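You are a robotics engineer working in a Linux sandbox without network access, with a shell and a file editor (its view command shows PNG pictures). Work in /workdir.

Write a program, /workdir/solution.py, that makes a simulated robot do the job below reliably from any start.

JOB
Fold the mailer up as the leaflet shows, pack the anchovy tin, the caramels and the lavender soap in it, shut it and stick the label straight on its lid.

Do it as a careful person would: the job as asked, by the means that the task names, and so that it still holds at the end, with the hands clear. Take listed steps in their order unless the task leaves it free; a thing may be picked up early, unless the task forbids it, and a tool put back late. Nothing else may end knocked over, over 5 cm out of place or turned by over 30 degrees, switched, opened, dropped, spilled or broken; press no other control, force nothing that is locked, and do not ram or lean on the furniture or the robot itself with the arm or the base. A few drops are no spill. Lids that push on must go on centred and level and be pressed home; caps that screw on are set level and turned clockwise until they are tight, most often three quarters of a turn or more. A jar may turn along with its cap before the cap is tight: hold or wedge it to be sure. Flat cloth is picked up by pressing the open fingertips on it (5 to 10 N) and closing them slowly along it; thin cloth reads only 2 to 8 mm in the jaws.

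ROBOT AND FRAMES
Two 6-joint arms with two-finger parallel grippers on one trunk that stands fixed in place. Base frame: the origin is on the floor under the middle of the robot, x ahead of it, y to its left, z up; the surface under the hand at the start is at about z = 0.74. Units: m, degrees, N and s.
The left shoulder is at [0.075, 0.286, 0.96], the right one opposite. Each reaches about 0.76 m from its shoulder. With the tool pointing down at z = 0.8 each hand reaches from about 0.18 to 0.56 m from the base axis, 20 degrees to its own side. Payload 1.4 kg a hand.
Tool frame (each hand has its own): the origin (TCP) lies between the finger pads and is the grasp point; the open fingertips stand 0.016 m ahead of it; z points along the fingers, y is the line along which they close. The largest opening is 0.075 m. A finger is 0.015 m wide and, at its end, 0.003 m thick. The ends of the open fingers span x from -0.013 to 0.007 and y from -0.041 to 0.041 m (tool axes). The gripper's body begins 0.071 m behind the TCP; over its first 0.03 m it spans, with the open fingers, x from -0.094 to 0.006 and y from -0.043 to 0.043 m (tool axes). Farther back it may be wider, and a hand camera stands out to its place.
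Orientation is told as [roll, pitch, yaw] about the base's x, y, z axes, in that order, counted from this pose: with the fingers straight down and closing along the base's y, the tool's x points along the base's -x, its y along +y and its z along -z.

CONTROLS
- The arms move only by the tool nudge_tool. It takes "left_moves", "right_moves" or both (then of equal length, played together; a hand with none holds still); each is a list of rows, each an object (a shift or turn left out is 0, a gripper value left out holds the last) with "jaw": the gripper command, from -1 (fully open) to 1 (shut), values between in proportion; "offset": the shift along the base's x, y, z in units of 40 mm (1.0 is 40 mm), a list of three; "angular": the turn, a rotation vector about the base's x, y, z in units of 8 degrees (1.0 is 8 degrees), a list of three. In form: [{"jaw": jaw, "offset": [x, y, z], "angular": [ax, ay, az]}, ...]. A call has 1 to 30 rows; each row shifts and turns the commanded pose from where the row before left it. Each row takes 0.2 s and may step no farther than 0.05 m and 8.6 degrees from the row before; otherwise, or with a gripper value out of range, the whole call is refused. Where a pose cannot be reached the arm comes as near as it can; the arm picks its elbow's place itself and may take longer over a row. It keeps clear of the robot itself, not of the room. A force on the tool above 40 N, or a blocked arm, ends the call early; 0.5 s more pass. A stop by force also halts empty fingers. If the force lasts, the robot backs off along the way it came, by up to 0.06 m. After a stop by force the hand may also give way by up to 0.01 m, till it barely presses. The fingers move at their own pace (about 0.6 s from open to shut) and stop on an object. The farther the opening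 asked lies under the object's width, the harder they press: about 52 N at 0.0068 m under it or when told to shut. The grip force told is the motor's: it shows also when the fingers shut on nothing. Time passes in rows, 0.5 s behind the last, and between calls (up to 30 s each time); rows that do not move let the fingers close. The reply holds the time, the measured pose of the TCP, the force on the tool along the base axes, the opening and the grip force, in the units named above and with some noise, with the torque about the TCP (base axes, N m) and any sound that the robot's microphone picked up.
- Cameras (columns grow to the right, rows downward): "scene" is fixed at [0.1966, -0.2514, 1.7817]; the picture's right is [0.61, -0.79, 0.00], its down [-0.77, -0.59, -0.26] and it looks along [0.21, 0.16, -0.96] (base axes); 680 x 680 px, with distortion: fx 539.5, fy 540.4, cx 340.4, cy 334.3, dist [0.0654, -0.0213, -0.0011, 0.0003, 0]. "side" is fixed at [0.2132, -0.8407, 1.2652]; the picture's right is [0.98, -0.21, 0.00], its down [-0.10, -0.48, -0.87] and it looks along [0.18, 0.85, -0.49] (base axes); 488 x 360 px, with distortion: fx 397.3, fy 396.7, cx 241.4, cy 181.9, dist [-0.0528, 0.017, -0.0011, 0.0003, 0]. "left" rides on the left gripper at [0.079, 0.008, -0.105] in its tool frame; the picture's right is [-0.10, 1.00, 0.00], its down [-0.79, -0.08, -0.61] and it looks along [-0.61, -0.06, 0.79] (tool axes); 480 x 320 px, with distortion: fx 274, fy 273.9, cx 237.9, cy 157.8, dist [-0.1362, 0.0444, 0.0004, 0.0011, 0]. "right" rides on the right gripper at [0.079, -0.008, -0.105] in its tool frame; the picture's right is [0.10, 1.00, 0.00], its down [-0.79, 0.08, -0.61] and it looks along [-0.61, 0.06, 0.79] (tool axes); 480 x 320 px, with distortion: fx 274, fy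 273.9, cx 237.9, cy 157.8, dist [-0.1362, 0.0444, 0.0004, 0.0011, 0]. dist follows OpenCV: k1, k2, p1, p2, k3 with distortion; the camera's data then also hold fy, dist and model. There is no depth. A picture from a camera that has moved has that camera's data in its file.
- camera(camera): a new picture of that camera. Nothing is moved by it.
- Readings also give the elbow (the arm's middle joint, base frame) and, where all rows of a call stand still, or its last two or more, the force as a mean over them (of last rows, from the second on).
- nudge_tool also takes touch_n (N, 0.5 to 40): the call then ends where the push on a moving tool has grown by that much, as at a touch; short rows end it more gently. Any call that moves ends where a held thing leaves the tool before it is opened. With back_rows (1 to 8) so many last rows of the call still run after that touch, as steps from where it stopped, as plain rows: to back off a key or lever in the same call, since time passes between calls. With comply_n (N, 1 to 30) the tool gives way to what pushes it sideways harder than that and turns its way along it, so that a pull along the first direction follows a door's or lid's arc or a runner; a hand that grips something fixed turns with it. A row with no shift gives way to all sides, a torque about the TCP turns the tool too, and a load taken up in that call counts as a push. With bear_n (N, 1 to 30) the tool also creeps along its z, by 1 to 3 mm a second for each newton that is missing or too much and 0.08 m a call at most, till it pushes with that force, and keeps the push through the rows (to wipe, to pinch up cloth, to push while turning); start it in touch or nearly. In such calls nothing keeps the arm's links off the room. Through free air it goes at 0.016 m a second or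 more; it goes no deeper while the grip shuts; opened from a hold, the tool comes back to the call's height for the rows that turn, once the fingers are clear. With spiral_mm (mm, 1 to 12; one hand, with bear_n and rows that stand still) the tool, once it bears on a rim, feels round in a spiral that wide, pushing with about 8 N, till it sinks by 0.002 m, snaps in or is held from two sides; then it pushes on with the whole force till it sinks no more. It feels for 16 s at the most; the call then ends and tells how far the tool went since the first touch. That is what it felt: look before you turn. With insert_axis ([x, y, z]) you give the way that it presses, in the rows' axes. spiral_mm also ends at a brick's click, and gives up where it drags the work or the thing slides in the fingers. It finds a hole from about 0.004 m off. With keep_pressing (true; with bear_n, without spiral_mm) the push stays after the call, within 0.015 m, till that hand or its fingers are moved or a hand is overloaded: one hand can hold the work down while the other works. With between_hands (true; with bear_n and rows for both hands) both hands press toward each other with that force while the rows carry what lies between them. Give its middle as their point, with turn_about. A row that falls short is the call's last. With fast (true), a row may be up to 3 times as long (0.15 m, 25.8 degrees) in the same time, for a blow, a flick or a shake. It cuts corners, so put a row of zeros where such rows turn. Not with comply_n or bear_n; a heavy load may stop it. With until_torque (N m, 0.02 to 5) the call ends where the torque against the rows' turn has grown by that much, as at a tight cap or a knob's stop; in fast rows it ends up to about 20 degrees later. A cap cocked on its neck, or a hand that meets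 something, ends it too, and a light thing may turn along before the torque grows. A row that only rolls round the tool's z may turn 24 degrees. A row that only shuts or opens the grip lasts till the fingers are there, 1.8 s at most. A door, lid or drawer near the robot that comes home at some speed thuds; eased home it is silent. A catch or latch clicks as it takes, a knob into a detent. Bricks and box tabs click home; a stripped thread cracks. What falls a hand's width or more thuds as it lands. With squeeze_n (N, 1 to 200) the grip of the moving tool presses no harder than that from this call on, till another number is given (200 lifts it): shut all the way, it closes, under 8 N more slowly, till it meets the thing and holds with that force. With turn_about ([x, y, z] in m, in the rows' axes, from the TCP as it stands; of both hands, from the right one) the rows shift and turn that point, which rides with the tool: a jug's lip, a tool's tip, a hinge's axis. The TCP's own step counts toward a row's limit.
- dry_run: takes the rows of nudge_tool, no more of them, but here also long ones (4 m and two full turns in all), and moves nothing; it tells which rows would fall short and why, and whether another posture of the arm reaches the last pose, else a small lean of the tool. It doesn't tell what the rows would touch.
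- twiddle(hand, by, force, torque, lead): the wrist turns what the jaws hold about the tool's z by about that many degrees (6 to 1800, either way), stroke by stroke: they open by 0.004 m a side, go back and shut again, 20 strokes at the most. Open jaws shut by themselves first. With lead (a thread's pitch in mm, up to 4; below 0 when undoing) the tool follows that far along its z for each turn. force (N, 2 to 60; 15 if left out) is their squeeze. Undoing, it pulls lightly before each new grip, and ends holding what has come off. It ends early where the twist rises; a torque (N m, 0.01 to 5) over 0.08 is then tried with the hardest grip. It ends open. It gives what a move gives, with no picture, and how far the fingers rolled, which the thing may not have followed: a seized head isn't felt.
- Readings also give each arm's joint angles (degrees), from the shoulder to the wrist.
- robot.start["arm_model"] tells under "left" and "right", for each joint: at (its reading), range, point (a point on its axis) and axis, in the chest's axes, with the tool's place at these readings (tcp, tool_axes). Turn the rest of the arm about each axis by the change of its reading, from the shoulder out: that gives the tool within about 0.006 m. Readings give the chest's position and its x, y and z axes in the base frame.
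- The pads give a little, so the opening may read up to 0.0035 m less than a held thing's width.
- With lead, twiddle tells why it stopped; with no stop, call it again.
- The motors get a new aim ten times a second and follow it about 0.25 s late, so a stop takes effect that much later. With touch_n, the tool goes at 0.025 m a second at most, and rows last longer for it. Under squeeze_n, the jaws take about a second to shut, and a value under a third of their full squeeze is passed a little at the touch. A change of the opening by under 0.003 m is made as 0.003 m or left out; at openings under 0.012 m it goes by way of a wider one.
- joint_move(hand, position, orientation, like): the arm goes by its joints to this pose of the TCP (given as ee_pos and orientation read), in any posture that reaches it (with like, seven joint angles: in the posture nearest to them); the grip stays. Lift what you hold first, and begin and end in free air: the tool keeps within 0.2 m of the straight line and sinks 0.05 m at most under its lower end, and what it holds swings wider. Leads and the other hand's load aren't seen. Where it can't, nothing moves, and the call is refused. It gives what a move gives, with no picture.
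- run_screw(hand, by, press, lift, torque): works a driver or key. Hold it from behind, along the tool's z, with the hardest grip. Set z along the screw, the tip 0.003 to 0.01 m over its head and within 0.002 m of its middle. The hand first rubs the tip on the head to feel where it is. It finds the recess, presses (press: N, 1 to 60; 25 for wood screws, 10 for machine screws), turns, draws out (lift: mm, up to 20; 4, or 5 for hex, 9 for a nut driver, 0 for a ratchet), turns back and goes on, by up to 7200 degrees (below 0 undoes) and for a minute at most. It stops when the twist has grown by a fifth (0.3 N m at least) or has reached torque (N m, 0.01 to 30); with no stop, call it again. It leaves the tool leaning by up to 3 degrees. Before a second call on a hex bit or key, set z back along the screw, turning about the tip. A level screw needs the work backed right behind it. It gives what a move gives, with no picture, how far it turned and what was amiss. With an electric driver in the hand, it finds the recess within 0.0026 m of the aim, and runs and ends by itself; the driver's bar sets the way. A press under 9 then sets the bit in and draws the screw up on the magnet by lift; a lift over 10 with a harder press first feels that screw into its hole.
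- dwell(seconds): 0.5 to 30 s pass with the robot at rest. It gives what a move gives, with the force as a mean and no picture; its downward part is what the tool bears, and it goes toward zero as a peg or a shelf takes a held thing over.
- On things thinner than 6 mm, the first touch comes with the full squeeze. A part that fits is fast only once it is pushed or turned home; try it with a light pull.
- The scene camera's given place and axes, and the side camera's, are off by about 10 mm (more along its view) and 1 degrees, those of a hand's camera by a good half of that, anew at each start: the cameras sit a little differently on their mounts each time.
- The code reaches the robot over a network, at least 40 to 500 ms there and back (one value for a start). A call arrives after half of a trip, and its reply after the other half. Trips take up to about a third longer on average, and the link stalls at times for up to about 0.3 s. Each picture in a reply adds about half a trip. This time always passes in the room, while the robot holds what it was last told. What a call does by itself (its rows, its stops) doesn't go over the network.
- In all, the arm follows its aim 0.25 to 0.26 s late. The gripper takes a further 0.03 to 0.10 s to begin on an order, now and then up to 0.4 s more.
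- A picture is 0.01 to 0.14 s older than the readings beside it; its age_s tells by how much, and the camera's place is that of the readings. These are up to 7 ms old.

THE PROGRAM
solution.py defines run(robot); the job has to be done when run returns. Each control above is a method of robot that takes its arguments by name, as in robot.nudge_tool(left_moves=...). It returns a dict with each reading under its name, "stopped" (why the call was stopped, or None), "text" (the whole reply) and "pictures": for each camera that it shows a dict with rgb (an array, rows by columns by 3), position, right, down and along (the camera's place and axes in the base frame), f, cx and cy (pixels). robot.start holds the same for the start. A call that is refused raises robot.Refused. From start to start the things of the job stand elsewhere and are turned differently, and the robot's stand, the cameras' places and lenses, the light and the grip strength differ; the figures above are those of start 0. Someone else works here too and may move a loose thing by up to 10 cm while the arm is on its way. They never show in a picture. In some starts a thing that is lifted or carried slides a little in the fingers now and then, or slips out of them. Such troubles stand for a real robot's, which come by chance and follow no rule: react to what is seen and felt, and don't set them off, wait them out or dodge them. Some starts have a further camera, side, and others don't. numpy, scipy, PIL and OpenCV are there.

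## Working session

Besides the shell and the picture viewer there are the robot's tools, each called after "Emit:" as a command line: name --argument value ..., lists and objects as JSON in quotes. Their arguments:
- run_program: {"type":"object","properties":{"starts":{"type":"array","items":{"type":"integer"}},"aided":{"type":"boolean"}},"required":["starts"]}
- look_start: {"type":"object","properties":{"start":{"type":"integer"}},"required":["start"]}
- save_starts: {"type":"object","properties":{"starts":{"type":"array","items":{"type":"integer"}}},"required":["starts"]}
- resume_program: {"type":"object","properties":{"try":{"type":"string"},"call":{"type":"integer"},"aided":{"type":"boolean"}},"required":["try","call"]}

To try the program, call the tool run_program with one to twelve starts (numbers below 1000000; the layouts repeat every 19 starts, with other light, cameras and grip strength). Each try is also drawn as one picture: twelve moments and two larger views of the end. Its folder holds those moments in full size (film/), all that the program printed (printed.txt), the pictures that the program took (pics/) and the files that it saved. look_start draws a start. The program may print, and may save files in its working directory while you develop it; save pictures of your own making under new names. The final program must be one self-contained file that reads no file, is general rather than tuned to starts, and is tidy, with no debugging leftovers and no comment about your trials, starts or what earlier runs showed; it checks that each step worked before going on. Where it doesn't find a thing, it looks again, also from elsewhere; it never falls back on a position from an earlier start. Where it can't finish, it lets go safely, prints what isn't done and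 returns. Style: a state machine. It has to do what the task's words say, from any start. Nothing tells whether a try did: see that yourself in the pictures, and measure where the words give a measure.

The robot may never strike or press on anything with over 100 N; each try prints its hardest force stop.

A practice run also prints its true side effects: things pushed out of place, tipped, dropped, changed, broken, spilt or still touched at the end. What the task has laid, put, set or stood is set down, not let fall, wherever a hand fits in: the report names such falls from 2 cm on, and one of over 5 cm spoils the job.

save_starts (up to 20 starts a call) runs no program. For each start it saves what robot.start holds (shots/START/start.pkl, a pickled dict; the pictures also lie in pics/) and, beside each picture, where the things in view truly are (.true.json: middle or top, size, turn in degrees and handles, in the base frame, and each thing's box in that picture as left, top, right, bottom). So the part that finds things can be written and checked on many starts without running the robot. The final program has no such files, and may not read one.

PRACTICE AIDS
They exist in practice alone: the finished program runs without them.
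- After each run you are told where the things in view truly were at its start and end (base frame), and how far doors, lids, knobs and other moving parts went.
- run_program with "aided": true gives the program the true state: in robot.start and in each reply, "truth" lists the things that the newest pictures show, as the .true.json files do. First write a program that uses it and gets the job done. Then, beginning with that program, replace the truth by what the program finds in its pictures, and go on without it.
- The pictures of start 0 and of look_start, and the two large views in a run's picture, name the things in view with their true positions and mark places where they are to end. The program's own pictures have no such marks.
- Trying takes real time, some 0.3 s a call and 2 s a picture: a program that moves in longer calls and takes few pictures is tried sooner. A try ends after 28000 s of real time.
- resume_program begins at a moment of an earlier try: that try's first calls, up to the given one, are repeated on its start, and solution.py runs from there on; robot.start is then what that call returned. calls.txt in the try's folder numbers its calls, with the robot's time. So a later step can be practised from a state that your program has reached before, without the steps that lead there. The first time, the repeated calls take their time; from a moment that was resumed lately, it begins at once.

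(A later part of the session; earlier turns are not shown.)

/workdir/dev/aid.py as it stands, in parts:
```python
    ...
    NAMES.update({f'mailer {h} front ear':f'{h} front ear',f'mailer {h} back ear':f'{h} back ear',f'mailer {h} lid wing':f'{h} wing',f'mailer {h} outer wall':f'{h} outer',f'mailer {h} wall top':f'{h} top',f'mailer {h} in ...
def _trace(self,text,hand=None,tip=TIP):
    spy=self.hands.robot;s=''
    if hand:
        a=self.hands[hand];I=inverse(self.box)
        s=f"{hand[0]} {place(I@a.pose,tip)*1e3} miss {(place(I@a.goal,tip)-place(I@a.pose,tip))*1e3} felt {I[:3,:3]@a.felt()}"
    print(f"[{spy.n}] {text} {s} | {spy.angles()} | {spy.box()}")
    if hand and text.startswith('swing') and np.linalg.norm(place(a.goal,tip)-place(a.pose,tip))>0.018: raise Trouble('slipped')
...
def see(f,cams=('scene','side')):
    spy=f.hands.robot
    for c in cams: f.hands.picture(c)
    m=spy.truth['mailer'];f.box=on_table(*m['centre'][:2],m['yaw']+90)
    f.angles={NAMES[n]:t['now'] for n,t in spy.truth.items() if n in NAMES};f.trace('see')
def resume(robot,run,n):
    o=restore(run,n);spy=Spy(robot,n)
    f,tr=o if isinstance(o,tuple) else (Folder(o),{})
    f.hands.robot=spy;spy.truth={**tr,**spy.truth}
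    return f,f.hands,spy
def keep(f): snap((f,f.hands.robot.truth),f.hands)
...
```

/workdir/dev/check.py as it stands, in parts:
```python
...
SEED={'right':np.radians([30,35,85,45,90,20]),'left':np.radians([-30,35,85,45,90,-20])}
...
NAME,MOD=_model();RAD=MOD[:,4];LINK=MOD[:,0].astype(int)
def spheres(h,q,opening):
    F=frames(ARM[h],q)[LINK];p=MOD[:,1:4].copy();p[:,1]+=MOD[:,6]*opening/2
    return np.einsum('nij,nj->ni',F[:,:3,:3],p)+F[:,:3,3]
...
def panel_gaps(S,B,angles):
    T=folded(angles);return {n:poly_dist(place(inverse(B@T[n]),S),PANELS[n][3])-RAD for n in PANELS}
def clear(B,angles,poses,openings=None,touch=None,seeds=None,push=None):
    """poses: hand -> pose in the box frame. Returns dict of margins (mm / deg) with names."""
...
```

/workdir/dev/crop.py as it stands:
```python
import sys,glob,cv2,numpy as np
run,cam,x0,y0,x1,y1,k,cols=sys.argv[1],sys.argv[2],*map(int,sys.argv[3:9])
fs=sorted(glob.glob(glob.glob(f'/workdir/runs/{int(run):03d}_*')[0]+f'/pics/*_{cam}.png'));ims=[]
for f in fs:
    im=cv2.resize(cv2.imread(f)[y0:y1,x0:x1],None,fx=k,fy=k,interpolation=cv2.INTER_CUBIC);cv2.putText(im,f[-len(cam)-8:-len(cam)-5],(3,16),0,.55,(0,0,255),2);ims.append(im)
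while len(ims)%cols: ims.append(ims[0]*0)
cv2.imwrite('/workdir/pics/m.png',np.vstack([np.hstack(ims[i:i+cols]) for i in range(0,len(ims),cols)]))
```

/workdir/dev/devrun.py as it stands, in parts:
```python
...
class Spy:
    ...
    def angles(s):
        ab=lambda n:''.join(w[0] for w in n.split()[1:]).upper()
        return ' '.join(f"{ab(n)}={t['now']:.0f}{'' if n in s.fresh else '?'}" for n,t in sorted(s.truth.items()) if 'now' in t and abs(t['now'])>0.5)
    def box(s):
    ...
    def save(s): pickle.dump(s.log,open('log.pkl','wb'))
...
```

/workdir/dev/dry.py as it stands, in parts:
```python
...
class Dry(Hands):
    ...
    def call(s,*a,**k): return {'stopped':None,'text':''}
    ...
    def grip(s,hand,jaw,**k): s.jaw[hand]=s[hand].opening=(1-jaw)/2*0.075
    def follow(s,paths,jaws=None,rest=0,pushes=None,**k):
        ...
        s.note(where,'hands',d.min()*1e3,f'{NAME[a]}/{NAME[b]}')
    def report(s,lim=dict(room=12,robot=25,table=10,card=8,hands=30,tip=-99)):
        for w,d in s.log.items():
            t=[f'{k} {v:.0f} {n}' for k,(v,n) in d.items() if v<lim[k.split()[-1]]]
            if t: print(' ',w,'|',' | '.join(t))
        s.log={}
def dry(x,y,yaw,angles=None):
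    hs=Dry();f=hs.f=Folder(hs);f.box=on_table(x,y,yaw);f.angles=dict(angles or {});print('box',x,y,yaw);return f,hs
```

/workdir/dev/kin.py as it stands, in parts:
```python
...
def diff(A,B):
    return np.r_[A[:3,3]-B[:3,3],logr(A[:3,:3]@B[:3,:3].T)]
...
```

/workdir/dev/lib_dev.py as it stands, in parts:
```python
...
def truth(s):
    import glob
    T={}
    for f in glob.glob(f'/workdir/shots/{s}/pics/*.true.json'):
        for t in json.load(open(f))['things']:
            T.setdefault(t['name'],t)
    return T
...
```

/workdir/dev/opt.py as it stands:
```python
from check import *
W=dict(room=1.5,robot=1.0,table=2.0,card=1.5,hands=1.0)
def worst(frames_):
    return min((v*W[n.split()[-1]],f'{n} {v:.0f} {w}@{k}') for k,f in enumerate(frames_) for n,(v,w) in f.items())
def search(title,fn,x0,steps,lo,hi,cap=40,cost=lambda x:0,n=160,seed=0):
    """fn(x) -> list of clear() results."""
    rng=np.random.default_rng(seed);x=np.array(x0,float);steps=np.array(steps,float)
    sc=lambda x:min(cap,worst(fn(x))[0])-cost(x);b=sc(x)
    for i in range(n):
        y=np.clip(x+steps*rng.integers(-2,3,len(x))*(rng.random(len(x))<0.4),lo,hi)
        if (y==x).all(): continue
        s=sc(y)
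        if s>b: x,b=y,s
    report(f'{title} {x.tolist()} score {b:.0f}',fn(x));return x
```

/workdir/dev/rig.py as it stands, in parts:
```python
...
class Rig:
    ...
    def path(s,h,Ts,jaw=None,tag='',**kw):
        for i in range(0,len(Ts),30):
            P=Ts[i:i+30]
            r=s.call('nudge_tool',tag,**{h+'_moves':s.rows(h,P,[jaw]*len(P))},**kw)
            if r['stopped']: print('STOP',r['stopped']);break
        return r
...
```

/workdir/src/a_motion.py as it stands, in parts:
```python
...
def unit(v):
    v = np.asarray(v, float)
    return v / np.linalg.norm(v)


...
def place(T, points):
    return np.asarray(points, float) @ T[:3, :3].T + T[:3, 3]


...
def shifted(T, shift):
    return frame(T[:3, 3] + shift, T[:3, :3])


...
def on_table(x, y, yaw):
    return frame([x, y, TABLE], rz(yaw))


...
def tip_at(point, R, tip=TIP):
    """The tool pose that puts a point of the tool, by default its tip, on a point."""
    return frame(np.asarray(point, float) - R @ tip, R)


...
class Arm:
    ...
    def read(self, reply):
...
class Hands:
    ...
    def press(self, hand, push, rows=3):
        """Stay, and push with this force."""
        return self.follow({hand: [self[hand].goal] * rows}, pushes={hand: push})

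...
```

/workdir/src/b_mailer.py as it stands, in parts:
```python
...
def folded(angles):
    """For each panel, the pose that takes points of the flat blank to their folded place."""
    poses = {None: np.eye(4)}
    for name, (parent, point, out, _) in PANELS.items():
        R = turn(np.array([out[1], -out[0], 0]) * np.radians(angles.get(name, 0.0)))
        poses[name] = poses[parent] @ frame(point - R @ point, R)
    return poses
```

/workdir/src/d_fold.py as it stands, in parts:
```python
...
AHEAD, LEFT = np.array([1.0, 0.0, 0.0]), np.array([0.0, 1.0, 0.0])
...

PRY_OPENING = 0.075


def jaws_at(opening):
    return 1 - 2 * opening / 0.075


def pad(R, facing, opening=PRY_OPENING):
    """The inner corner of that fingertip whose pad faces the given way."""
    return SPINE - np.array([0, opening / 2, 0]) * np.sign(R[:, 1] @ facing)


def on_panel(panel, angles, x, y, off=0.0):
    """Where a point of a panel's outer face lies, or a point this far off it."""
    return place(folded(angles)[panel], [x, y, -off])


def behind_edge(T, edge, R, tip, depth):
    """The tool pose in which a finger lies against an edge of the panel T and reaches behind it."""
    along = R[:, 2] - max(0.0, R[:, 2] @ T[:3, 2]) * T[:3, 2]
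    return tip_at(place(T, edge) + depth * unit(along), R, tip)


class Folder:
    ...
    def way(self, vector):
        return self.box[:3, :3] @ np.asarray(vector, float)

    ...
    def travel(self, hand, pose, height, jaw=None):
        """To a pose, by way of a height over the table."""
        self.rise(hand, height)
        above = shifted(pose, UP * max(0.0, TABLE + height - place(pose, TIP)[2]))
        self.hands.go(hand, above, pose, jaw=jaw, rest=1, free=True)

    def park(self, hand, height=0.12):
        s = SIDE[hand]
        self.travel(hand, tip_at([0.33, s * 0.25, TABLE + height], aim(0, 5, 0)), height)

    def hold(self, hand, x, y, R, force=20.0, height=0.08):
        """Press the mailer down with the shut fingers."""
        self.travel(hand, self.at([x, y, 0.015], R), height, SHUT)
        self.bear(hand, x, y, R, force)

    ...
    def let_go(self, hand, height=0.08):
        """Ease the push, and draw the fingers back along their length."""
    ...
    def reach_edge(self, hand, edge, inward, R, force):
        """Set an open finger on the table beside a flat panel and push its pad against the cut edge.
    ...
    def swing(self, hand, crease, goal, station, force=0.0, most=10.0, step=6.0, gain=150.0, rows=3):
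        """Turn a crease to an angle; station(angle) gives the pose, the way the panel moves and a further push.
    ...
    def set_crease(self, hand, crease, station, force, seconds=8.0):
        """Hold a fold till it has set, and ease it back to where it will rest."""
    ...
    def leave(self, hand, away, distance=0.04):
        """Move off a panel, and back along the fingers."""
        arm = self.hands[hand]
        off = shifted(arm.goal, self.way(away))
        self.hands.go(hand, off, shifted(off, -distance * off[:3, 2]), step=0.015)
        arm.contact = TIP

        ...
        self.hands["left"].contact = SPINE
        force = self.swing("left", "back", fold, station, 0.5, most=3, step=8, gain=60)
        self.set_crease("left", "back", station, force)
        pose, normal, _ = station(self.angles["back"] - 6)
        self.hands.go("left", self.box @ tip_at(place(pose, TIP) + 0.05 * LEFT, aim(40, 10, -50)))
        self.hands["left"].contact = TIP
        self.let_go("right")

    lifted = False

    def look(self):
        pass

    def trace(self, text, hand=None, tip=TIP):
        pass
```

```bash
cd /workdir/dev; cat > o_ear.py <<'E'
from opt import *
import sys
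BOX=[on_table(0.381,-0.012,-6),on_table(0.372,0.005,5)]
def make(end,hold_at):
    sx=-1 if end=='front' else 1;ear=f'left {end} ear'
    def fn(x):
        out=[]
        for B,other in zip(BOX,(0,85)):
          seeds=dict(SEED)
          for a in (-15,20,55,90,120,145):
            ang={'front':80,'back':79,ear:a,'right front ear':other,'right back ear':other}
            if end=='front': ang['left back ear']=85
            T=folded(ang)[ear];R=aim(*[np.interp(a,[0,70,145],x[k:9:3]) for k in range(3)])
            P=tip_at(place(T,[sx*0.075,0.138,-0.005]),R)
            H=tip_at([x[9]/1e3,x[10]/1e3,CARD],aim(*x[11:14]))
            c=clear(B,ang,{'left':P,'right':H},touch={'left':[ear]},seeds=seeds,push={'right':[0,0,-22]})
            S=spheres('left',seeds['left'],0);d=panel_gaps(S,B,ang)[ear];e=np.where(NAME=='finger',d,1)
            c['ear card']=(e.min()*1e3*(3 if a<60 else 1)+(6 if a<60 else 16),'')
            c['l table']=(c.get('l table',(99,''))[0]-20,'')
            out.append(c)
        return out
    return fn
end=sys.argv[1]
x0={'front':[60,20,-20,40,0,-30,20,-10,-20,0,-35,90,10,30],'back':[40,-15,-30,60,10,-35,70,20,-25,-20,-60,60,15,35]}[end]
search(end,make(end,0),x0,[8,4,4]*3+[6,8,10,4,4],[-150,-30,-60]*3+[-45,-85,-80,-20,-10],[80,45,20]*3+[45,0,150,40,50],cap=25,n=350,cost=lambda x:0.002*abs(x[10])+0.004*np.abs(np.diff(x[:9].reshape(3,3),axis=0)).sum())
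E
(python3 o_ear.py front & python3 o_ear.py back; wait) 2>&1 | cut -c1-400
```

```text
back [40.0, -11.0, -30.0, 52.0, 14.0, -31.0, 62.0, 20.0, -29.0, -38.0, -36.0, 80.0, -5.0, 35.0] score 12 | l room 20 j3@0 | l table 6 @0 | l card 15 body/left wing@5 | r card 11 finger/right front ear@6 | hands 34 cam/rail@5 | ear card 8 @0
front [60.0, 20.0, -12.0, 64.0, 16.0, -18.0, 52.0, 18.0, -16.0, 18.0, -35.0, 120.0, 2.0, 26.0] score 10 | l room 16 j2@6 | l robot 12 j5@6 | l card 9 finger/front@5 | r card 12 cam/right wing@6 | ear card 7 @6
```

```bash
cd /workdir; python3 - <<'E'
s=open('src/d_fold.py').read()
s=s.replace('''    lifted = False
''','''    # ------------------------------------------------------------ ears

    def fold_ear(self, hand, end, fold):
        """Push an ear round low down, where the push hardly moves its wall."""
        s, ear, helper = SIDE[hand], f"{hand} {end} ear", OTHER[hand]
        x, spot, lean, swings = {
            "front": (-0.075, (0.018, -0.035), (120, 2, 26), [(58, 20, -13), (60, 16, -18), (50, 16, -17)]),
            "back": (0.075, (-0.036, -0.036), (80, -5, 34), [(40, -12, -30), (52, 12, -31), (62, 20, -29)]),
        }[end]

        def station(a):
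            T = folded({**self.angles, ear: a})[ear]
            R = sided(hand, *[np.interp(a, [0, 70, 145], k) for k in zip(*swings)])
            return tip_at(place(T, [x, s * 0.138, -0.005]), R), T[:3, 2], np.zeros(3)

        self.park(hand)
        self.hold(helper, spot[0], s * spot[1], sided(hand, *lean), 22, 0.10)
        start = self.box @ station(self.angles.get(ear, 0.0) - 18)[0]
        self.travel(hand, shifted(start, -0.03 * start[:3, 2] + self.way(0.03 * s * LEFT)), 0.10, SHUT)
        self.hands.go(hand, start, step=0.012, rest=1, free=True)
        force = self.swing(hand, ear, fold, station, 0.7, most=3, step=10, gain=80)
        self.set_crease(hand, ear, station, min(force, 1.2))
        self.leave(hand, -0.012 * station(self.angles[ear])[1], 0.08)
        self.let_go(helper, 0.10)

    lifted = False
''')
s=s.replace('''def on_panel(''','''def sided(hand, yaw, ahead, leftward):
    """Tool axes as given for work on the left side, mirrored for the right."""
    return aim(SIDE[hand] * yaw, ahead, SIDE[hand] * leftward)


def on_panel(''')
s=s.replace('PRY_OPENING = 0.075','PRY_OPENING = 0.075\nOTHER = {"left": "right", "right": "left"}')
open('src/d_fold.py','w').write(s)
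s=open('dev/dry.py').read()
s=s.replace("table=10,","table=24,")
open('dev/dry.py','w').write(s)
E
cat > dev/t6.py <<'E'
from dry import *
for pose in ((0.381,-0.012,-6),(0.378,0,4)):
    f,hs=dry(*pose,{'front':80,'back':78})
    for h in HANDS:
        for e in ('back','front'): f.fold_ear(h,e,142);print(h,e);hs.report()
E
cd dev; python3 t6.py
```

```text
box 0.381 -0.012 -6
left back
  fold_ear:260/travel | l room -5 j3
  fold_ear:261 | l room 9 j3
  fold_ear:262/swing | l card 4 finger/left back ear
  fold_ear:263/set_crease | l card -5 finger/left back ear
left front
  fold_ear:262/swing | l card 1 finger/left front ear
  fold_ear:263/set_crease | l card -5 finger/left front ear
right back
  fold_ear:262/swing | r card 4 finger/right back ear
  fold_ear:263/set_crease | r card -5 finger/right back ear
right front
  fold_ear:260/travel | r robot 15 j4
  fold_ear:261 | r robot 16 cam
  fold_ear:262/swing | r card 1 finger/right front ear
  fold_ear:263/set_crease | r card -5 finger/right front ear
box 0.378 0 4
left back
  fold_ear:262/swing | l card 4 finger/left back ear
  fold_ear:263/set_crease | l card -5 finger/left back ear
left front
  fold_ear:260/travel | l robot 20 j5
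  fold_ear:261 | l robot 16 cam
  fold_ear:262/swing | l card 1 finger/left front ear
  fold_ear:263/set_crease | l card -5 finger/left front ear
right back
  fold_ear:260/travel | r room 3 j3
  fold_ear:262/swing | r card 4 finger/right back ear
  fold_ear:263/set_crease | r card -5 finger/right back ear
right front
  fold_ear:262/swing | r card 1 finger/right front ear
  fold_ear:263/set_crease | r card -5 finger/right front ear
```

```bash
cd /workdir; python3 - <<'E'
s=open('src/d_fold.py').read()
s=s.replace("shifted(start, -0.03 * start[:3, 2] + self.way(0.03 * s * LEFT)), 0.10, SHUT)","shifted(start, self.way([0, 0.04 * s, 0.02])), 0.05, SHUT)")
open('src/d_fold.py','w').write(s)
s=open('dev/aid.py').read()
s=s.replace("def _trace(self,text,hand=None,tip=TIP):\n","QUIET=[False]\ndef _trace(self,text,hand=None,tip=TIP):\n")
open('dev/aid.py','w').write(s)
s=open('dev/devrun.py').read()
s=s.replace('''f"{ab(n)}={t['now']:.0f}{'' if n in s.fresh else '?'}" for n,t in sorted(s.truth.items()) if 'now' in t and abs(t['now'])>0.5)''','''f"{ab(n)}={t['now']:.0f}{'' if n in s.fresh else '?'}" for n,t in sorted(s.truth.items()) if 'now' in t and abs(t['now'])>2.5)''')
open('dev/devrun.py','w').write(s)
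E
cat > solution.py <<'E'
import sys; sys.path.insert(0,'/workdir/dev')
from aid import *
def run(robot):
    f,hs,spy=resume(robot,32,172)
    try:
        f.park('left');f.park('right');see(f,('scene','side','left','right'));f.angles['back']=78
        for h in HANDS:
            for e in ('back','front'):
                f.fold_ear(h,e,142);f.park(h);f.park(OTHER[h]);f.look();f.angles['back']=78;keep(f)
    except Trouble as e: print('TROUBLE',e)
    finally: spy.save()
E
cd dev; python3 t6.py | grep -v "card"
```

```text
box 0.381 -0.012 -6
left back
  fold_ear:260/travel | l room 8 j3
left front
right back
right front
  fold_ear:260/travel | r robot 19 j4
  fold_ear:261 | r robot 17 cam
box 0.378 0 4
left back
left front
  fold_ear:260/travel | l robot 19 j5
  fold_ear:261 | l robot 16 j5
right back
right front
```

Emit:
resume_program --try "runs/032_start5" --call 172 --aided true

```text
start 5: the program ran to its end; ended at 579 s after 152 calls; force stops 0; side effects: none; picture: runs/033_start5/film.png
truly, at the start (base frame, m): mailer middle [0.387, -0.059, 0.741], turned -102.0 degrees; anchovy tin middle [0.393, 0.273, 0.749], turned -74.0 degrees; mailer inside top [0.391, -0.06, 0.743], turned -102.0 degrees; caramels middle [0.613, 0.199, 0.749], turned 107.0 degrees; lavender soap middle [0.326, -0.37, 0.749], turned 77.0 degrees; label middle [0.448, -0.416, 0.815], turned -95.0 degrees; mailer left front ear middle [0.326, 0.078, 0.741], turned to -0.0 degrees (shut 90.0, open 0.0); mailer front wall middle [0.299, -0.04, 0.741], turned to 0.0 degrees (shut 90.0, open 0.0); mailer left outer wall middle [0.415, 0.068, 0.741], turned to -0.0 degrees (shut 90.0, open 0.0); mailer right front ear middle [0.274, -0.159, 0.741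], turned to -0.0 degrees (shut 90.0, open 0.0); mailer left wall top middle [0.422, 0.102, 0.741], turned to 0.0 degrees (shut 90.0, open 0.0); mailer right outer wall middle [0.359, -0.186, 0.741], turned to -0.0 degrees (shut 90.0, open 0.0); mailer right wall top middle [0.352, -0.22, 0.741], turned to 0.0 degrees (shut 90.0, open 0.0); mailer left inner wall middle [0.429, 0.135, 0.741], turned to 0.0 degrees (shut 90.0, open 0.0); mailer right inner wall middle [0.345, -0.254, 0.741], turned to 0.0 degrees (shut 90.0, open 0.0); mailer right back ear middle [0.448, -0.197, 0.741], turned to 0.0 degrees (shut 90.0, open 0.0)
truly, at the end (base frame, m): mailer middle [0.381, -0.012, 0.741], turned -96.0 degrees; anchovy tin middle [0.393, 0.273, 0.749], turned -74.0 degrees; mailer inside top [0.385, -0.012, 0.743], turned -96.0 degrees; caramels middle [0.61, 0.179, 0.749], turned 107.0 degrees; lavender soap middle [0.326, -0.37, 0.749], turned 77.0 degrees; label middle [0.448, -0.416, 0.815], turned -95.0 degrees; mailer right inner wall middle [0.36, -0.21, 0.742], turned to -0.0 degrees (shut 90.0, open 0.0); mailer right wall top middle [0.364, -0.175, 0.742], turned to 0.5 degrees (shut 90.0, open 0.0); mailer left inner wall middle [0.402, 0.186, 0.742], turned to -0.0 degrees (shut 90.0, open 0.0); mailer right front ear middle [0.329, -0.104, 0.778], turned to 84.7 degrees (shut 90.0, open 0.0); mailer right outer wall middle [0.367, -0.141, 0.741], turned to -0.0 degrees (shut 90.0, open 0.0); mailer left wall top middle [0.399, 0.152, 0.742], turned to -0.0 degrees (shut 90.0, open 0.0); mailer right lid wing middle [0.465, -0.131, 0.857], turned to 0.0 degrees (shut 90.0, open 0.0); mailer right back ear middle [0.414, -0.114, 0.778], turned to 82.8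 degrees (shut 90.0, open 0.0); mailer left front ear middle [0.35, 0.09, 0.778], turned to 83.8 degrees (shut 90.0, open 0.0); mailer left outer wall middle [0.395, 0.118, 0.742], turned to 0.0 degrees (shut 90.0, open 0.0)
truly, parts that move: mailer left front ear turns from 90 (shut) to 0 (open) degrees: -0 at the start, -1.9 to 141.5 on the way, 83.8 at the end; mailer front wall turns from 90 (shut) to 0 (open) degrees: 0 at the start, 0 to 135.3 on the way, 74.7 at the end; mailer left outer wall turns from 90 (shut) to 0 (open) degrees: -0 at the start, -0 to 2.6 on the way, 0 at the end; mailer right front ear turns from 90 (shut) to 0 (open) degrees: -0 at the start, -1.9 to 142.8 on the way, 84.7 at the end; mailer left wall top turns from 90 (shut) to 0 (open) degrees: 0 at the start, 0 to 0 on the way, -0 at the end; mailer right outer wall turns from 90 (shut) to 0 (open) degrees: -0 at the start, -0 to 2.5 on the way, -0 at the end; mailer right wall top turns from 90 (shut) to 0 (open) degrees: 0 at the start, 0 to 0.5 on the way, 0.5 at the end; mailer left inner wall turns from 90 (shut) to 0 (open) degrees: 0 at the start, 0 to 0 on the way, -0 at the end
  0.3] felt [-0.4 -1.6  3.2] | BW=72 FW=79 LBE=81 LFE=84 RBE=83 RFE=15 | 381 -11 741 y-6 t0
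[300] swing 27 force 0.6 r [ -51.6 -135.4   19.4] miss [ 2.3 -0.7  1. ] felt [-0.1 -1.1  2. ] | BW=72 FW=80 LBE=81 LFE=84 RBE=83 RFE=20 | 381 -11 741 y-6 t0
[301] swing 37 force 0.7 r [ -44.7 -132.6   21.1] miss [ 1.9 -0.6  0.9] felt [ 0.3 -0.9  2.9] | BW=72 FW=80 LBE=81 LFE=84 RBE=83 RFE=28 | 381 -11 741 y-6 t0
[302] swing 46 force 0.8 r [ -39.9 -129.8   22. ] miss [3.  0.5 1.5] felt [ 0.6 -0.1  1.7] | BW=72 FW=80 LBE=81 LFE=84 RBE=83 RFE=35 | 381 -12 741 y-6 t0
[303] swing 56 force 1.1 r [ -34.6 -125.3   23.1] miss [2.8 1.  1.7] felt [ 0.2 -0.2  2.5] | BW=72 FW=80 LBE=81 LFE=84 RBE=83 RFE=47 | 381 -12 741 y-6 t0
[304] swing 66 force 1.3 r [ -29.1 -119.2   25.1] miss [1.6 0.5 0.7] felt [0.4 0.9 0.4] | BW=72 FW=80 LBE=81 LFE=84 RBE=83 RFE=60 | 381 -12 741 y-6 t0
[305] swing 75 force 1.4 r [ -24.3 -111.3   26.6] miss [ 0.1 -0.9  0.1] felt [ 0.3  1.2 -0.3] | BW=72 FW=80 LBE=81 LFE=84 RBE=83 RFE=74 | 381 -12 741 y-6 t0
[306] swing 85 force 1.3 r [ -22.9 -103.5   27.9] miss [ 1.  -1.8 -0.7] felt [ 0.2  1.  -0.7] | BW=72 FW=79 LBE=81 LFE=84 RBE=83 RFE=85 | 381 -12 741 y-6 t0
[307] swing 94 force 1.1 r [-22.6 -96.6  28.3] miss [ 1.8 -1.6 -0.8] felt [-0.3  0.   1.1] | BW=72 FW=79 LBE=81 LFE=84 RBE=83 RFE=96 | 381 -12 741 y-6 t0
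[308] swing 104 force 1.0 r [-21.5 -90.5  27.7] miss [ 0.6 -0.4 -0.3] felt [-0.   1.7 -2.5] | BW=72 FW=79 LBE=81 LFE=84 RBE=83 RFE=104 | 381 -12 741 y-6 t0
[309] swing 113 force 1.0 r [-21.9 -82.7  28.8] miss [-0.3 -1.1 -1.7] felt [-0.2  1.2 -1.5] | BW=72 FW=77 LBE=81 LFE=84 RBE=83 RFE=114 | 381 -12 741 y-6 t0
[310] swing 123 force 0.9 r [-22.6 -75.3  28.6] miss [-1.9 -1.7 -2. ] felt [-0.3  1.  -1.1] | BW=72 FW=76 LBE=81 LFE=84 RBE=83 RFE=122 | 381 -12 741 y-6 t0
[311] swing 132 force 0.9 r [-28.  -70.7  27. ] miss [ 0.1  0.  -1.3] felt [-0.2  1.6 -2.3] | BW=72 FW=75 LBE=81 LFE=84 RBE=83 RFE=131 | 381 -12 741 y-6 t0
[312] swing 142 force 0.9 r [-33.1 -64.8  25. ] miss [ 0.8 -0.3 -0.4] felt [-0.3  1.1 -1.5] | BW=72 FW=75 LBE=81 LFE=84 RBE=83 RFE=143 | 381 -12 741 y-6 t0
[313] held r [-32.5 -64.1  25.1] miss [ 0.1 -0.9 -0.5] felt [-0.5  0.6 -0.5] | BW=72 FW=75 LBE=81 LFE=84 RBE=83 RFE=143 | 381 -12 741 y-6 t0
[314] eased r [ -20.6 -106.6   27.4] miss [-2.1 -1.5 -0.4] felt [-0.3 -0.8  1.5] | BW=72 FW=75 LBE=81 LFE=84 RBE=83 RFE=85 | 381 -12 741 y-6 t0
[324] see  | BW=72? FW=75? LBE=81? LFE=84 RBE=83 RFE=85 | 381 -12 741 y-6 t0
--- snapshot at call 324
```

```bash
cd /workdir; grep -E "see|held|eased" runs/033_start5/printed.txt | cut -c1-200 | sed -e 's/  */ /g'; python3 dev/crop.py 33 side 130 40 430 300 2 3; ls runs/033_start5/pics | tail -4
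```

```text
[180] see | BW=53? FW=80? | 381 -12 742 y-6 t0
[205] held l [31.4 64.1 19.4] miss [0.1 0.9 4.2] felt [-0.7 1.2 1.3] | BW=73 FW=80 LBE=137 | 381 -12 741 y-6 t0
[206] eased l [ 22.7 108.7 22.4] miss [-0.9 -0.6 3.3] felt [-0.9 0.3 0.3] | BW=73 FW=80 LBE=81 | 381 -12 741 y-6 t0
[216] see | BW=73? FW=80? LBE=81? | 381 -12 741 y-6 t0
[241] held l [-30.1 63.2 23.5] miss [-0.7 1.9 -0.8] felt [-0.7 -0.8 -1.4] | BW=73 FW=76 LBE=81 LFE=142 | 381 -11 741 y-6 t0
[242] eased l [-18.2 106.1 22.6] miss [-2.8 2. 1.8] felt [-0.9 1.9 3.4] | BW=73 FW=76 LBE=81 LFE=84 | 381 -11 741 y-6 t0
[252] see | BW=73? FW=76? LBE=81? LFE=84 | 381 -11 741 y-6 t0
[277] held r [ 34.6 -61.8 25.7] miss [-3.1 -3.3 -2.1] felt [ 0.1 -0.4 -0.1] | BW=72 FW=76 LBE=81 LFE=84 RBE=140 | 381 -11 741 y-6 t0
[278] eased r [ 22.7 -107.6 24.6] miss [-0.9 -0.5 1. ] felt [-1.1 -1.1 0.8] | BW=72? FW=76 LBE=81 LFE=84 RBE=83 | 381 -11 741 y-6 t0
[288] see | BW=72? FW=76? LBE=81? LFE=84 RBE=83 | 381 -11 741 y-6 t0
[313] held r [-32.5 -64.1 25.1] miss [ 0.1 -0.9 -0.5] felt [-0.5 0.6 -0.5] | BW=72 FW=75 LBE=81 LFE=84 RBE=83 RFE=143 | 381 -12 741 y-6 t0
[314] eased r [ -20.6 -106.6 27.4] miss [-2.1 -1.5 -0.4] felt [-0.3 -0.8 1.5] | BW=72 FW=75 LBE=81 LFE=84 RBE=83 RFE=85 | 381 -12 741 y-6 t0
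[324] see | BW=72? FW=75? LBE=81? LFE=84 RBE=83 RFE=85 | 381 -12 741 y-6 t0
371_scene.json
371_scene.png
372_side.json
372_side.png
```

View /workdir/pics/m.png

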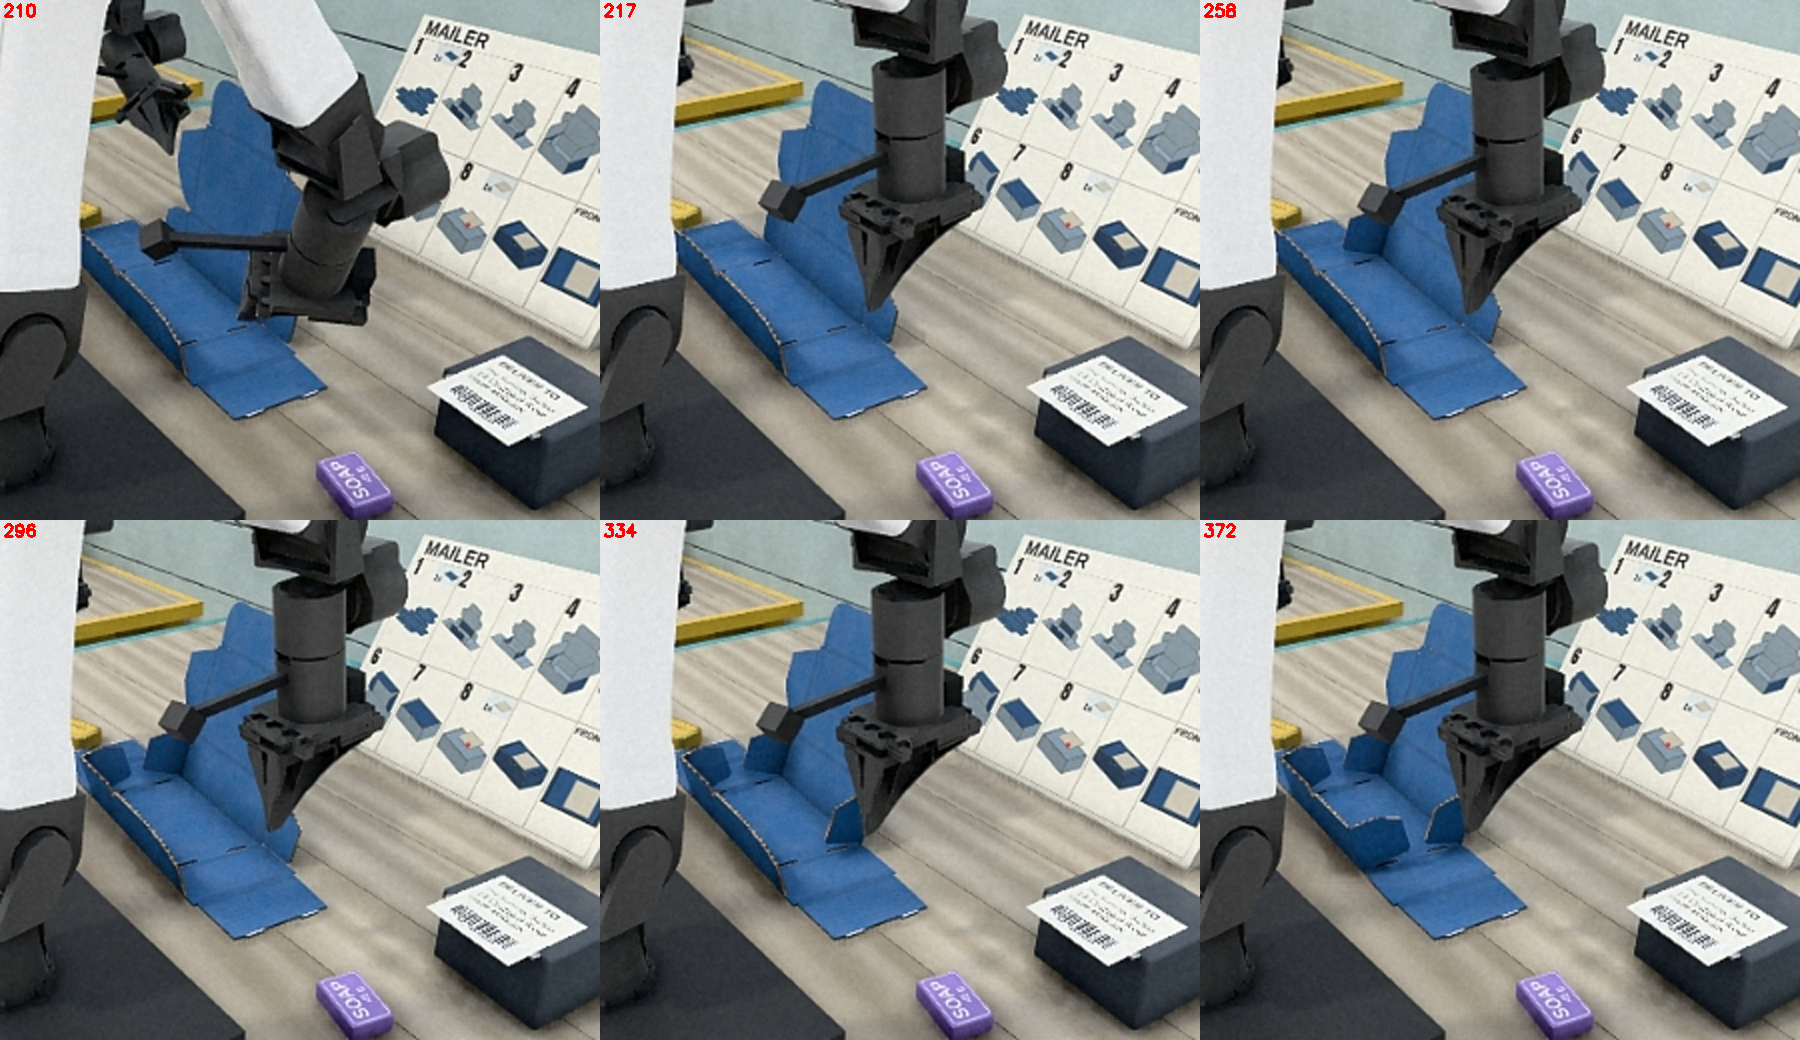

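```bash
cd /workdir; python3 - <<'E'
s=open('src/d_fold.py').read()
s=s.replace('''    lifted = False
''','''    # ------------------------------------------------------------ sides

    def bend_side(self, hand, outer, roll):
        """Take a side strip to be bent so; gives the pose of its inner wall."""
        self.angles.update({hand + " outer": outer, hand + " top": roll / 2, hand + " inner": roll / 2})
        return folded(self.angles)[hand + " inner"]

    def hold_floor(self, hand, force=22.0):
        self.hold(hand, -0.008, SIDE[hand] * 0.04, sided(hand, 0, 22, -20), force, 0.10)

    def pry_side(self, hand):
        s, ground = SIDE[hand], 0.0
        edge, inward, R = np.array([-0.005, s * 0.227, 0.0]), -s * LEFT, sided(hand, 7, 15, -5)

        def prying(a):
            end = place(self.bend_side(hand, a / 4, a), edge)
            chord = unit(np.array([edge[0], s * 0.0983, 0]) - end)
            return (tip_at(end + ground * UP, R, pad(R, inward)), np.cross(chord, -s * AHEAD) * -1,
                    chord * np.interp(a, [25, 50], [9, 5]))

        self.travel(hand, self.box @ shifted(prying(0)[0], -0.012 * inward + 0.03 * UP), 0.06, OPEN)
        ground = self.reach_edge(hand, edge, inward, R, 9)
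        self.hands.press(hand, self.way(9 * inward + 0.5 * UP), 3)
        self.angles["pry"] = 0.0
        self.swing(hand, "pry", 6, prying, 0.5, gain=0, step=7, rows=4)
        self.swing(hand, "pry", 48, prying, 1.5, most=3, step=7, gain=50, rows=4)
        self.hands.call("dwell", seconds=3)
        self.swing(hand, "pry", 20, prying, 0.0, gain=0, step=15, rows=5)
        self.leave(hand, -0.015 * inward, 0.0)

    def crease_side(self, hand, roll=115.0):
        """Get a finger under the raised end of a strip, pinch it, and bend all its creases."""
        s, arm = SIDE[hand], self.hands[hand]
        edge, inward, opening = np.array([-0.005, s * 0.227, 0.0]), -s * LEFT, 0.05
        outer, start = self.angles[hand + " outer"], self.angles[hand + " top"] + self.angles[hand + " inner"]

        def under(k):
            T = self.bend_side(hand, outer + k * (18 - outer), start + k * (24 - start))
            R = sided(hand, 0, 15, np.interp(k, [0, 1], [-32, -42]))
            return behind_edge(T, edge, R, pad(R, inward, opening), 0.03), T[:3, 2], -s * T[:3, 1] * 1.5

        def pinched(outer, roll):
            T = self.bend_side(hand, outer, roll)
            R = T[:3, :3] @ rx(-s * 90) @ aim(0, 17, 0)
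            return self.box @ tip_at(place(T, [-0.002, s * 0.197, CARD / 2]), R)

        first = under(0)[0]
        self.hands.go(hand, self.box @ shifted(first, -0.025 * inward + 0.004 * UP), step=0.01, jaw=jaws_at(opening), rest=1, free=True)
        arm.contact = pad(first[:3, :3], inward, opening)
        self.hands.go(hand, self.box @ first, step=0.005, push=self.way(1.5 * inward))
        self.trace("under", hand, arm.contact)
        for k in (0.33, 0.66, 1.0):
            pose, normal, push = under(k)
            self.hands.go(hand, self.box @ pose, step=0.006, push=self.way(push + 1.2 * normal))
            self.trace("lifted", hand, arm.contact)
        arm.contact = TIP
        self.hands.go(hand, pinched(25, 27), step=0.004, jaw=SHUT, squeeze_n=20, rest=4)
        self.trace("pinched", hand)
        for stops in (np.linspace((25, 27), (15, 60), 8), np.linspace((15, 60), (5, roll), 12)):
            self.hands.follow({hand: [pinched(*a) for a in stops[1:]]})
            self.trace("bent", hand)
        self.hands.call("dwell", seconds=6)
        self.trace("held", hand)
        self.hands.follow({hand: [pinched(*a) for a in np.linspace((5, roll), (58, 66), 14)[1:]]})
        self.hands.call("dwell", seconds=4)
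        self.trace("raised", hand)
        self.hands.follow({hand: [pinched(*a) for a in np.linspace((58, 66), (32, 66), 8)[1:]]})
        self.hands.grip(hand, jaws_at(0.03), squeeze_n=200)
        self.leave(hand, np.zeros(3), 0.05)

    lifted = False
''')
open('src/d_fold.py','w').write(s)
E
cat > dev/t6.py <<'E'
from dry import *
for pose in ((0.381,-0.012,-6),(0.378,0,4)):
    f,hs=dry(*pose,{'front':80,'back':78,**{f'{h} {e} ear':84 for h in HANDS for e in('front','back')}})
    for h in HANDS:
        f.hold_floor(OTHER[h]);f.pry_side(h);f.bend_side(h,4,24);f.crease_side(h);print(h);hs.report();f.let_go(OTHER[h],.12);f.park(h);f.park(OTHER[h])
for s in (1,-1):
    print(np.cross(np.array([0,-s,0]),-s*AHEAD)*-1, (rx(-s*90)@aim(0,17,0))[:,2])
E
cd dev; python3 t6.py
```

```text
box 0.381 -0.012 -6
left
  hold_floor:275/hold | r robot -5 cam | r card 7 body/right front ear
  pry_side:287/travel | r card 7 body/right front ear
  pry_side:288/reach_edge | r card 7 body/right front ear
  pry_side:289 | r card 7 body/right front ear
  pry_side:291/swing | r card 7 body/right front ear
  pry_side:292/swing | r card 7 body/right front ear
  pry_side:294/swing | r card 7 body/right front ear
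  pry_side:295/leave | r card 7 body/right front ear
  crease_side:314 | r card 7 body/right front ear
  crease_side:316 | l card 1 finger/left inner | r card 7 body/right front ear
  crease_side:320 | l card 1 finger/left inner | r card 7 body/right front ear
  crease_side:323 | l card -4 finger/left inner | r card 7 body/right front ear
  crease_side:326 | l card -2 finger/left inner | r card 7 body/right front ear | hands 29 j4/j5
  crease_side:330 | l card -12 finger/left inner | r card 7 body/right front ear | hands 5 j4/j5
  crease_side:333 | l card -1 finger/left inner | r card 7 body/right front ear | hands 23 j4/j5
  crease_side:335/leave | r card 7 body/right front ear
right
  let_go:78 | r robot 12 cam | r card 7 body/right front ear
  hold_floor:275/hold | l robot 15 cam | l card 7 body/left front ear
  pry_side:287/travel | l card 7 body/left front ear
  pry_side:288/reach_edge | l card 7 body/left front ear
  pry_side:289 | l card 7 body/left front ear
  pry_side:291/swing | l card 7 body/left front ear
  pry_side:292/swing | l card 7 body/left front ear
  pry_side:294/swing | l card 7 body/left front ear
  pry_side:295/leave | l card 7 body/left front ear
  crease_side:314 | l card 7 body/left front ear
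  crease_side:316 | l card 7 body/left front ear | r card 1 finger/right inner
  crease_side:320 | l card 7 body/left front ear | r card 1 finger/right inner
  crease_side:323 | l card 7 body/left front ear | r card -4 finger/right inner
  crease_side:326 | l card 7 body/left front ear | r card -2 finger/right inner
  crease_side:330 | l card 7 body/left front ear | r card -12 finger/right inner | hands 6 j4/j5
  crease_side:333 | l card 7 body/left front ear | r card -1 finger/right inner | hands 19 j4/j5
  crease_side:335/leave | l card 7 body/left front ear
box 0.378 0 4
left
  hold_floor:275/hold | r robot 8 cam | r card 7 body/right front ear
  pry_side:287/travel | r card 7 body/right front ear
  pry_side:288/reach_edge | r card 7 body/right front ear
  pry_side:289 | r card 7 body/right front ear
  pry_side:291/swing | r card 7 body/right front ear
  pry_side:292/swing | r card 7 body/right front ear
  pry_side:294/swing | r card 7 body/right front ear
  pry_side:295/leave | r card 7 body/right front ear
  crease_side:314 | r card 7 body/right front ear
  crease_side:316 | l card 1 finger/left inner | r card 7 body/right front ear
  crease_side:320 | l card 1 finger/left inner | r card 7 body/right front ear
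  crease_side:323 | l card -4 finger/left inner | r card 7 body/right front ear
  crease_side:326 | l card -2 finger/left inner | r card 7 body/right front ear | hands 27 j4/j5
  crease_side:330 | l card -12 finger/left inner | r card 7 body/right front ear | hands 1 j4/j5
  crease_side:333 | l card -1 finger/left inner | r card 7 body/right front ear | hands 20 j4/j5
  crease_side:335/leave | r card 7 body/right front ear
right
  let_go:78 | r robot 25 cam | r card 7 body/right front ear
  hold_floor:275/hold | l robot -5 cam | l card 7 body/left front ear
  pry_side:287/travel | l card 7 body/left front ear
  pry_side:288/reach_edge | l card 7 body/left front ear
  pry_side:289 | l card 7 body/left front ear
  pry_side:291/swing | l card 7 body/left front ear
  pry_side:292/swing | l card 7 body/left front ear
  pry_side:294/swing | l card 7 body/left front ear
  pry_side:295/leave | l card 7 body/left front ear
  crease_side:314 | l card 7 body/left front ear
  crease_side:316 | l card 7 body/left front ear | r card 1 finger/right inner
  crease_side:320 | l card 7 body/left front ear | r card 1 finger/right inner
  crease_side:323 | l card 7 body/left front ear | r card -4 finger/right inner
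  crease_side:326 | l card 7 body/left front ear | r card -2 finger/right inner
  crease_side:330 | l card 7 body/left front ear | r card -12 finger/right inner | hands 16 j4/j5
  crease_side:333 | l card 7 body/left front ear | r card -1 finger/right inner
  crease_side:335/leave | l card 7 body/left front ear
[-0. -0.  1.] [ 0.3 -1.  -0. ]
[-0. -0.  1.] [ 0.3  1.  -0. ]
```

```bash
cd /workdir/dev; cat > o_hold.py <<'E'
from opt import *
import sys
BOX=[on_table(0.381,-0.012,-5),on_table(0.375,0.005,5)]
def fn(x):
    out=[]
    for B in BOX:
      for done in (0,1):
        ang={'front':84,'back':84,**{f'{h} {e} ear':86 for h in HANDS for e in('front','back')}}
        if done: ang.update({'right outer':90,'right top':90,'right inner':90,'right front ear':90,'right back ear':90,'front':90,'back':88})
        H=tip_at([x[0]/1e3,x[1]/1e3,CARD],aim(*x[2:5]))
        T=folded({'left outer':5,'left top':54,'left inner':54})['left inner']
        P=[tip_at(place(T,[-0.002,0.197,CARD/2]),T[:3,:3]@rx(-90)@aim(0,17,0)),tip_at([-.012,.095,.025],aim(0,20,-5))][done]
        c=clear(B,ang,{'left':P,'right':H},openings={'left':0.04*done},push={'right':[0,0,-22]});c={k:v for k,v in c.items() if k[0]!='l'}
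        out.append(c)
    return out
for x0 in eval(sys.argv[1]):
    search('hold',fn,x0,[5,5,10,4,4],[-25,-80,-80,-20,-10],[25,0,150,40,50],cap=30,n=400)
E
(python3 o_hold.py "[[0,-40,80,5,25]]" & python3 o_hold.py "[[0,-40,-40,15,15]]"; wait) 2>&1 | cut -c1-400
```

```text
hold [-20.0, -45.0, -10.0, 19.0, 3.0] score 11 | r robot 11 cam@0 | r card 8 rail/lid@3 | hands 13 j4/j5@2
hold [0.0, -35.0, 100.0, 9.0, 25.0] score 22 | r card 15 body/front@1 | hands 23 j4/j5@2
```

```bash
cd /workdir; python3 - <<'E'
s=open('src/d_fold.py').read()
s=s.replace("self.hold(hand, -0.008, SIDE[hand] * 0.04, sided(hand, 0, 22, -20), force, 0.10)","self.hold(hand, 0.0, SIDE[hand] * 0.035, sided(hand, -100, 9, -25), force, 0.10)")
s=s.replace("roll=115.0","roll=108.0").replace("np.cross(chord, -s * AHEAD) * -1","s * np.cross(chord, AHEAD)")
open('src/d_fold.py','w').write(s)
s=open('dev/dry.py').read()
s=s.replace("""        for w,d in s.log.items():
            t=[f'{k} {v:.0f} {n}' for k,(v,n) in d.items() if v<lim[k.split()[-1]]]
""","""        seen=set()
        for w,d in s.log.items():
            t=[f'{k} {v:.0f} {n}' for k,(v,n) in d.items() if v<lim[k.split()[-1]]];t=[x for x in t if x not in seen];seen|=set(t)
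""")
open('dev/dry.py','w').write(s)
E
cat > solution.py <<'E'
import sys; sys.path.insert(0,'/workdir/dev')
from aid import *
def run(robot):
    f,hs,spy=resume(robot,33,324)
    try:
        h='right'
        f.hold_floor(OTHER[h]);f.look();keep(f)
        f.pry_side(h);f.look();keep(f)
        if f.angles[h+' outer']*2+f.angles[h+' top']+f.angles[h+' inner']<12: return
        f.crease_side(h);f.look();keep(f)
    except Trouble as e: print('TROUBLE',e)
    finally: spy.save()
E
cd dev; python3 t6.py | head -20
```

```text
box 0.381 -0.012 -6
left
  crease_side:316 | l card 1 finger/left inner
  crease_side:323 | l card -4 finger/left inner
  crease_side:326 | l card -3 finger/left inner | hands 24 j4/j5
  crease_side:330 | l card -5 finger/left inner | hands -11 j4/l4
  crease_side:333 | l card -1 finger/left inner | hands -1 rail/rail
right
  hold_floor:275/hold | l card -7 cam/left inner
  crease_side:316 | r card 1 finger/right inner
  crease_side:323 | r card -4 finger/right inner
  crease_side:326 | r card -3 finger/right inner | hands 30 rail/j5
  crease_side:330 | r card -5 finger/right inner | hands -22 j4/j5
  crease_side:333 | r card -1 finger/right inner | hands -9 j4/j5
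box 0.378 0 4
left
  crease_side:316 | l card 1 finger/left inner
  crease_side:323 | l card -4 finger/left inner
  crease_side:326 | l card -3 finger/left inner | hands 23 j4/j5
  crease_side:330 | l card -5 finger/left inner | hands -21 j4/l4
```

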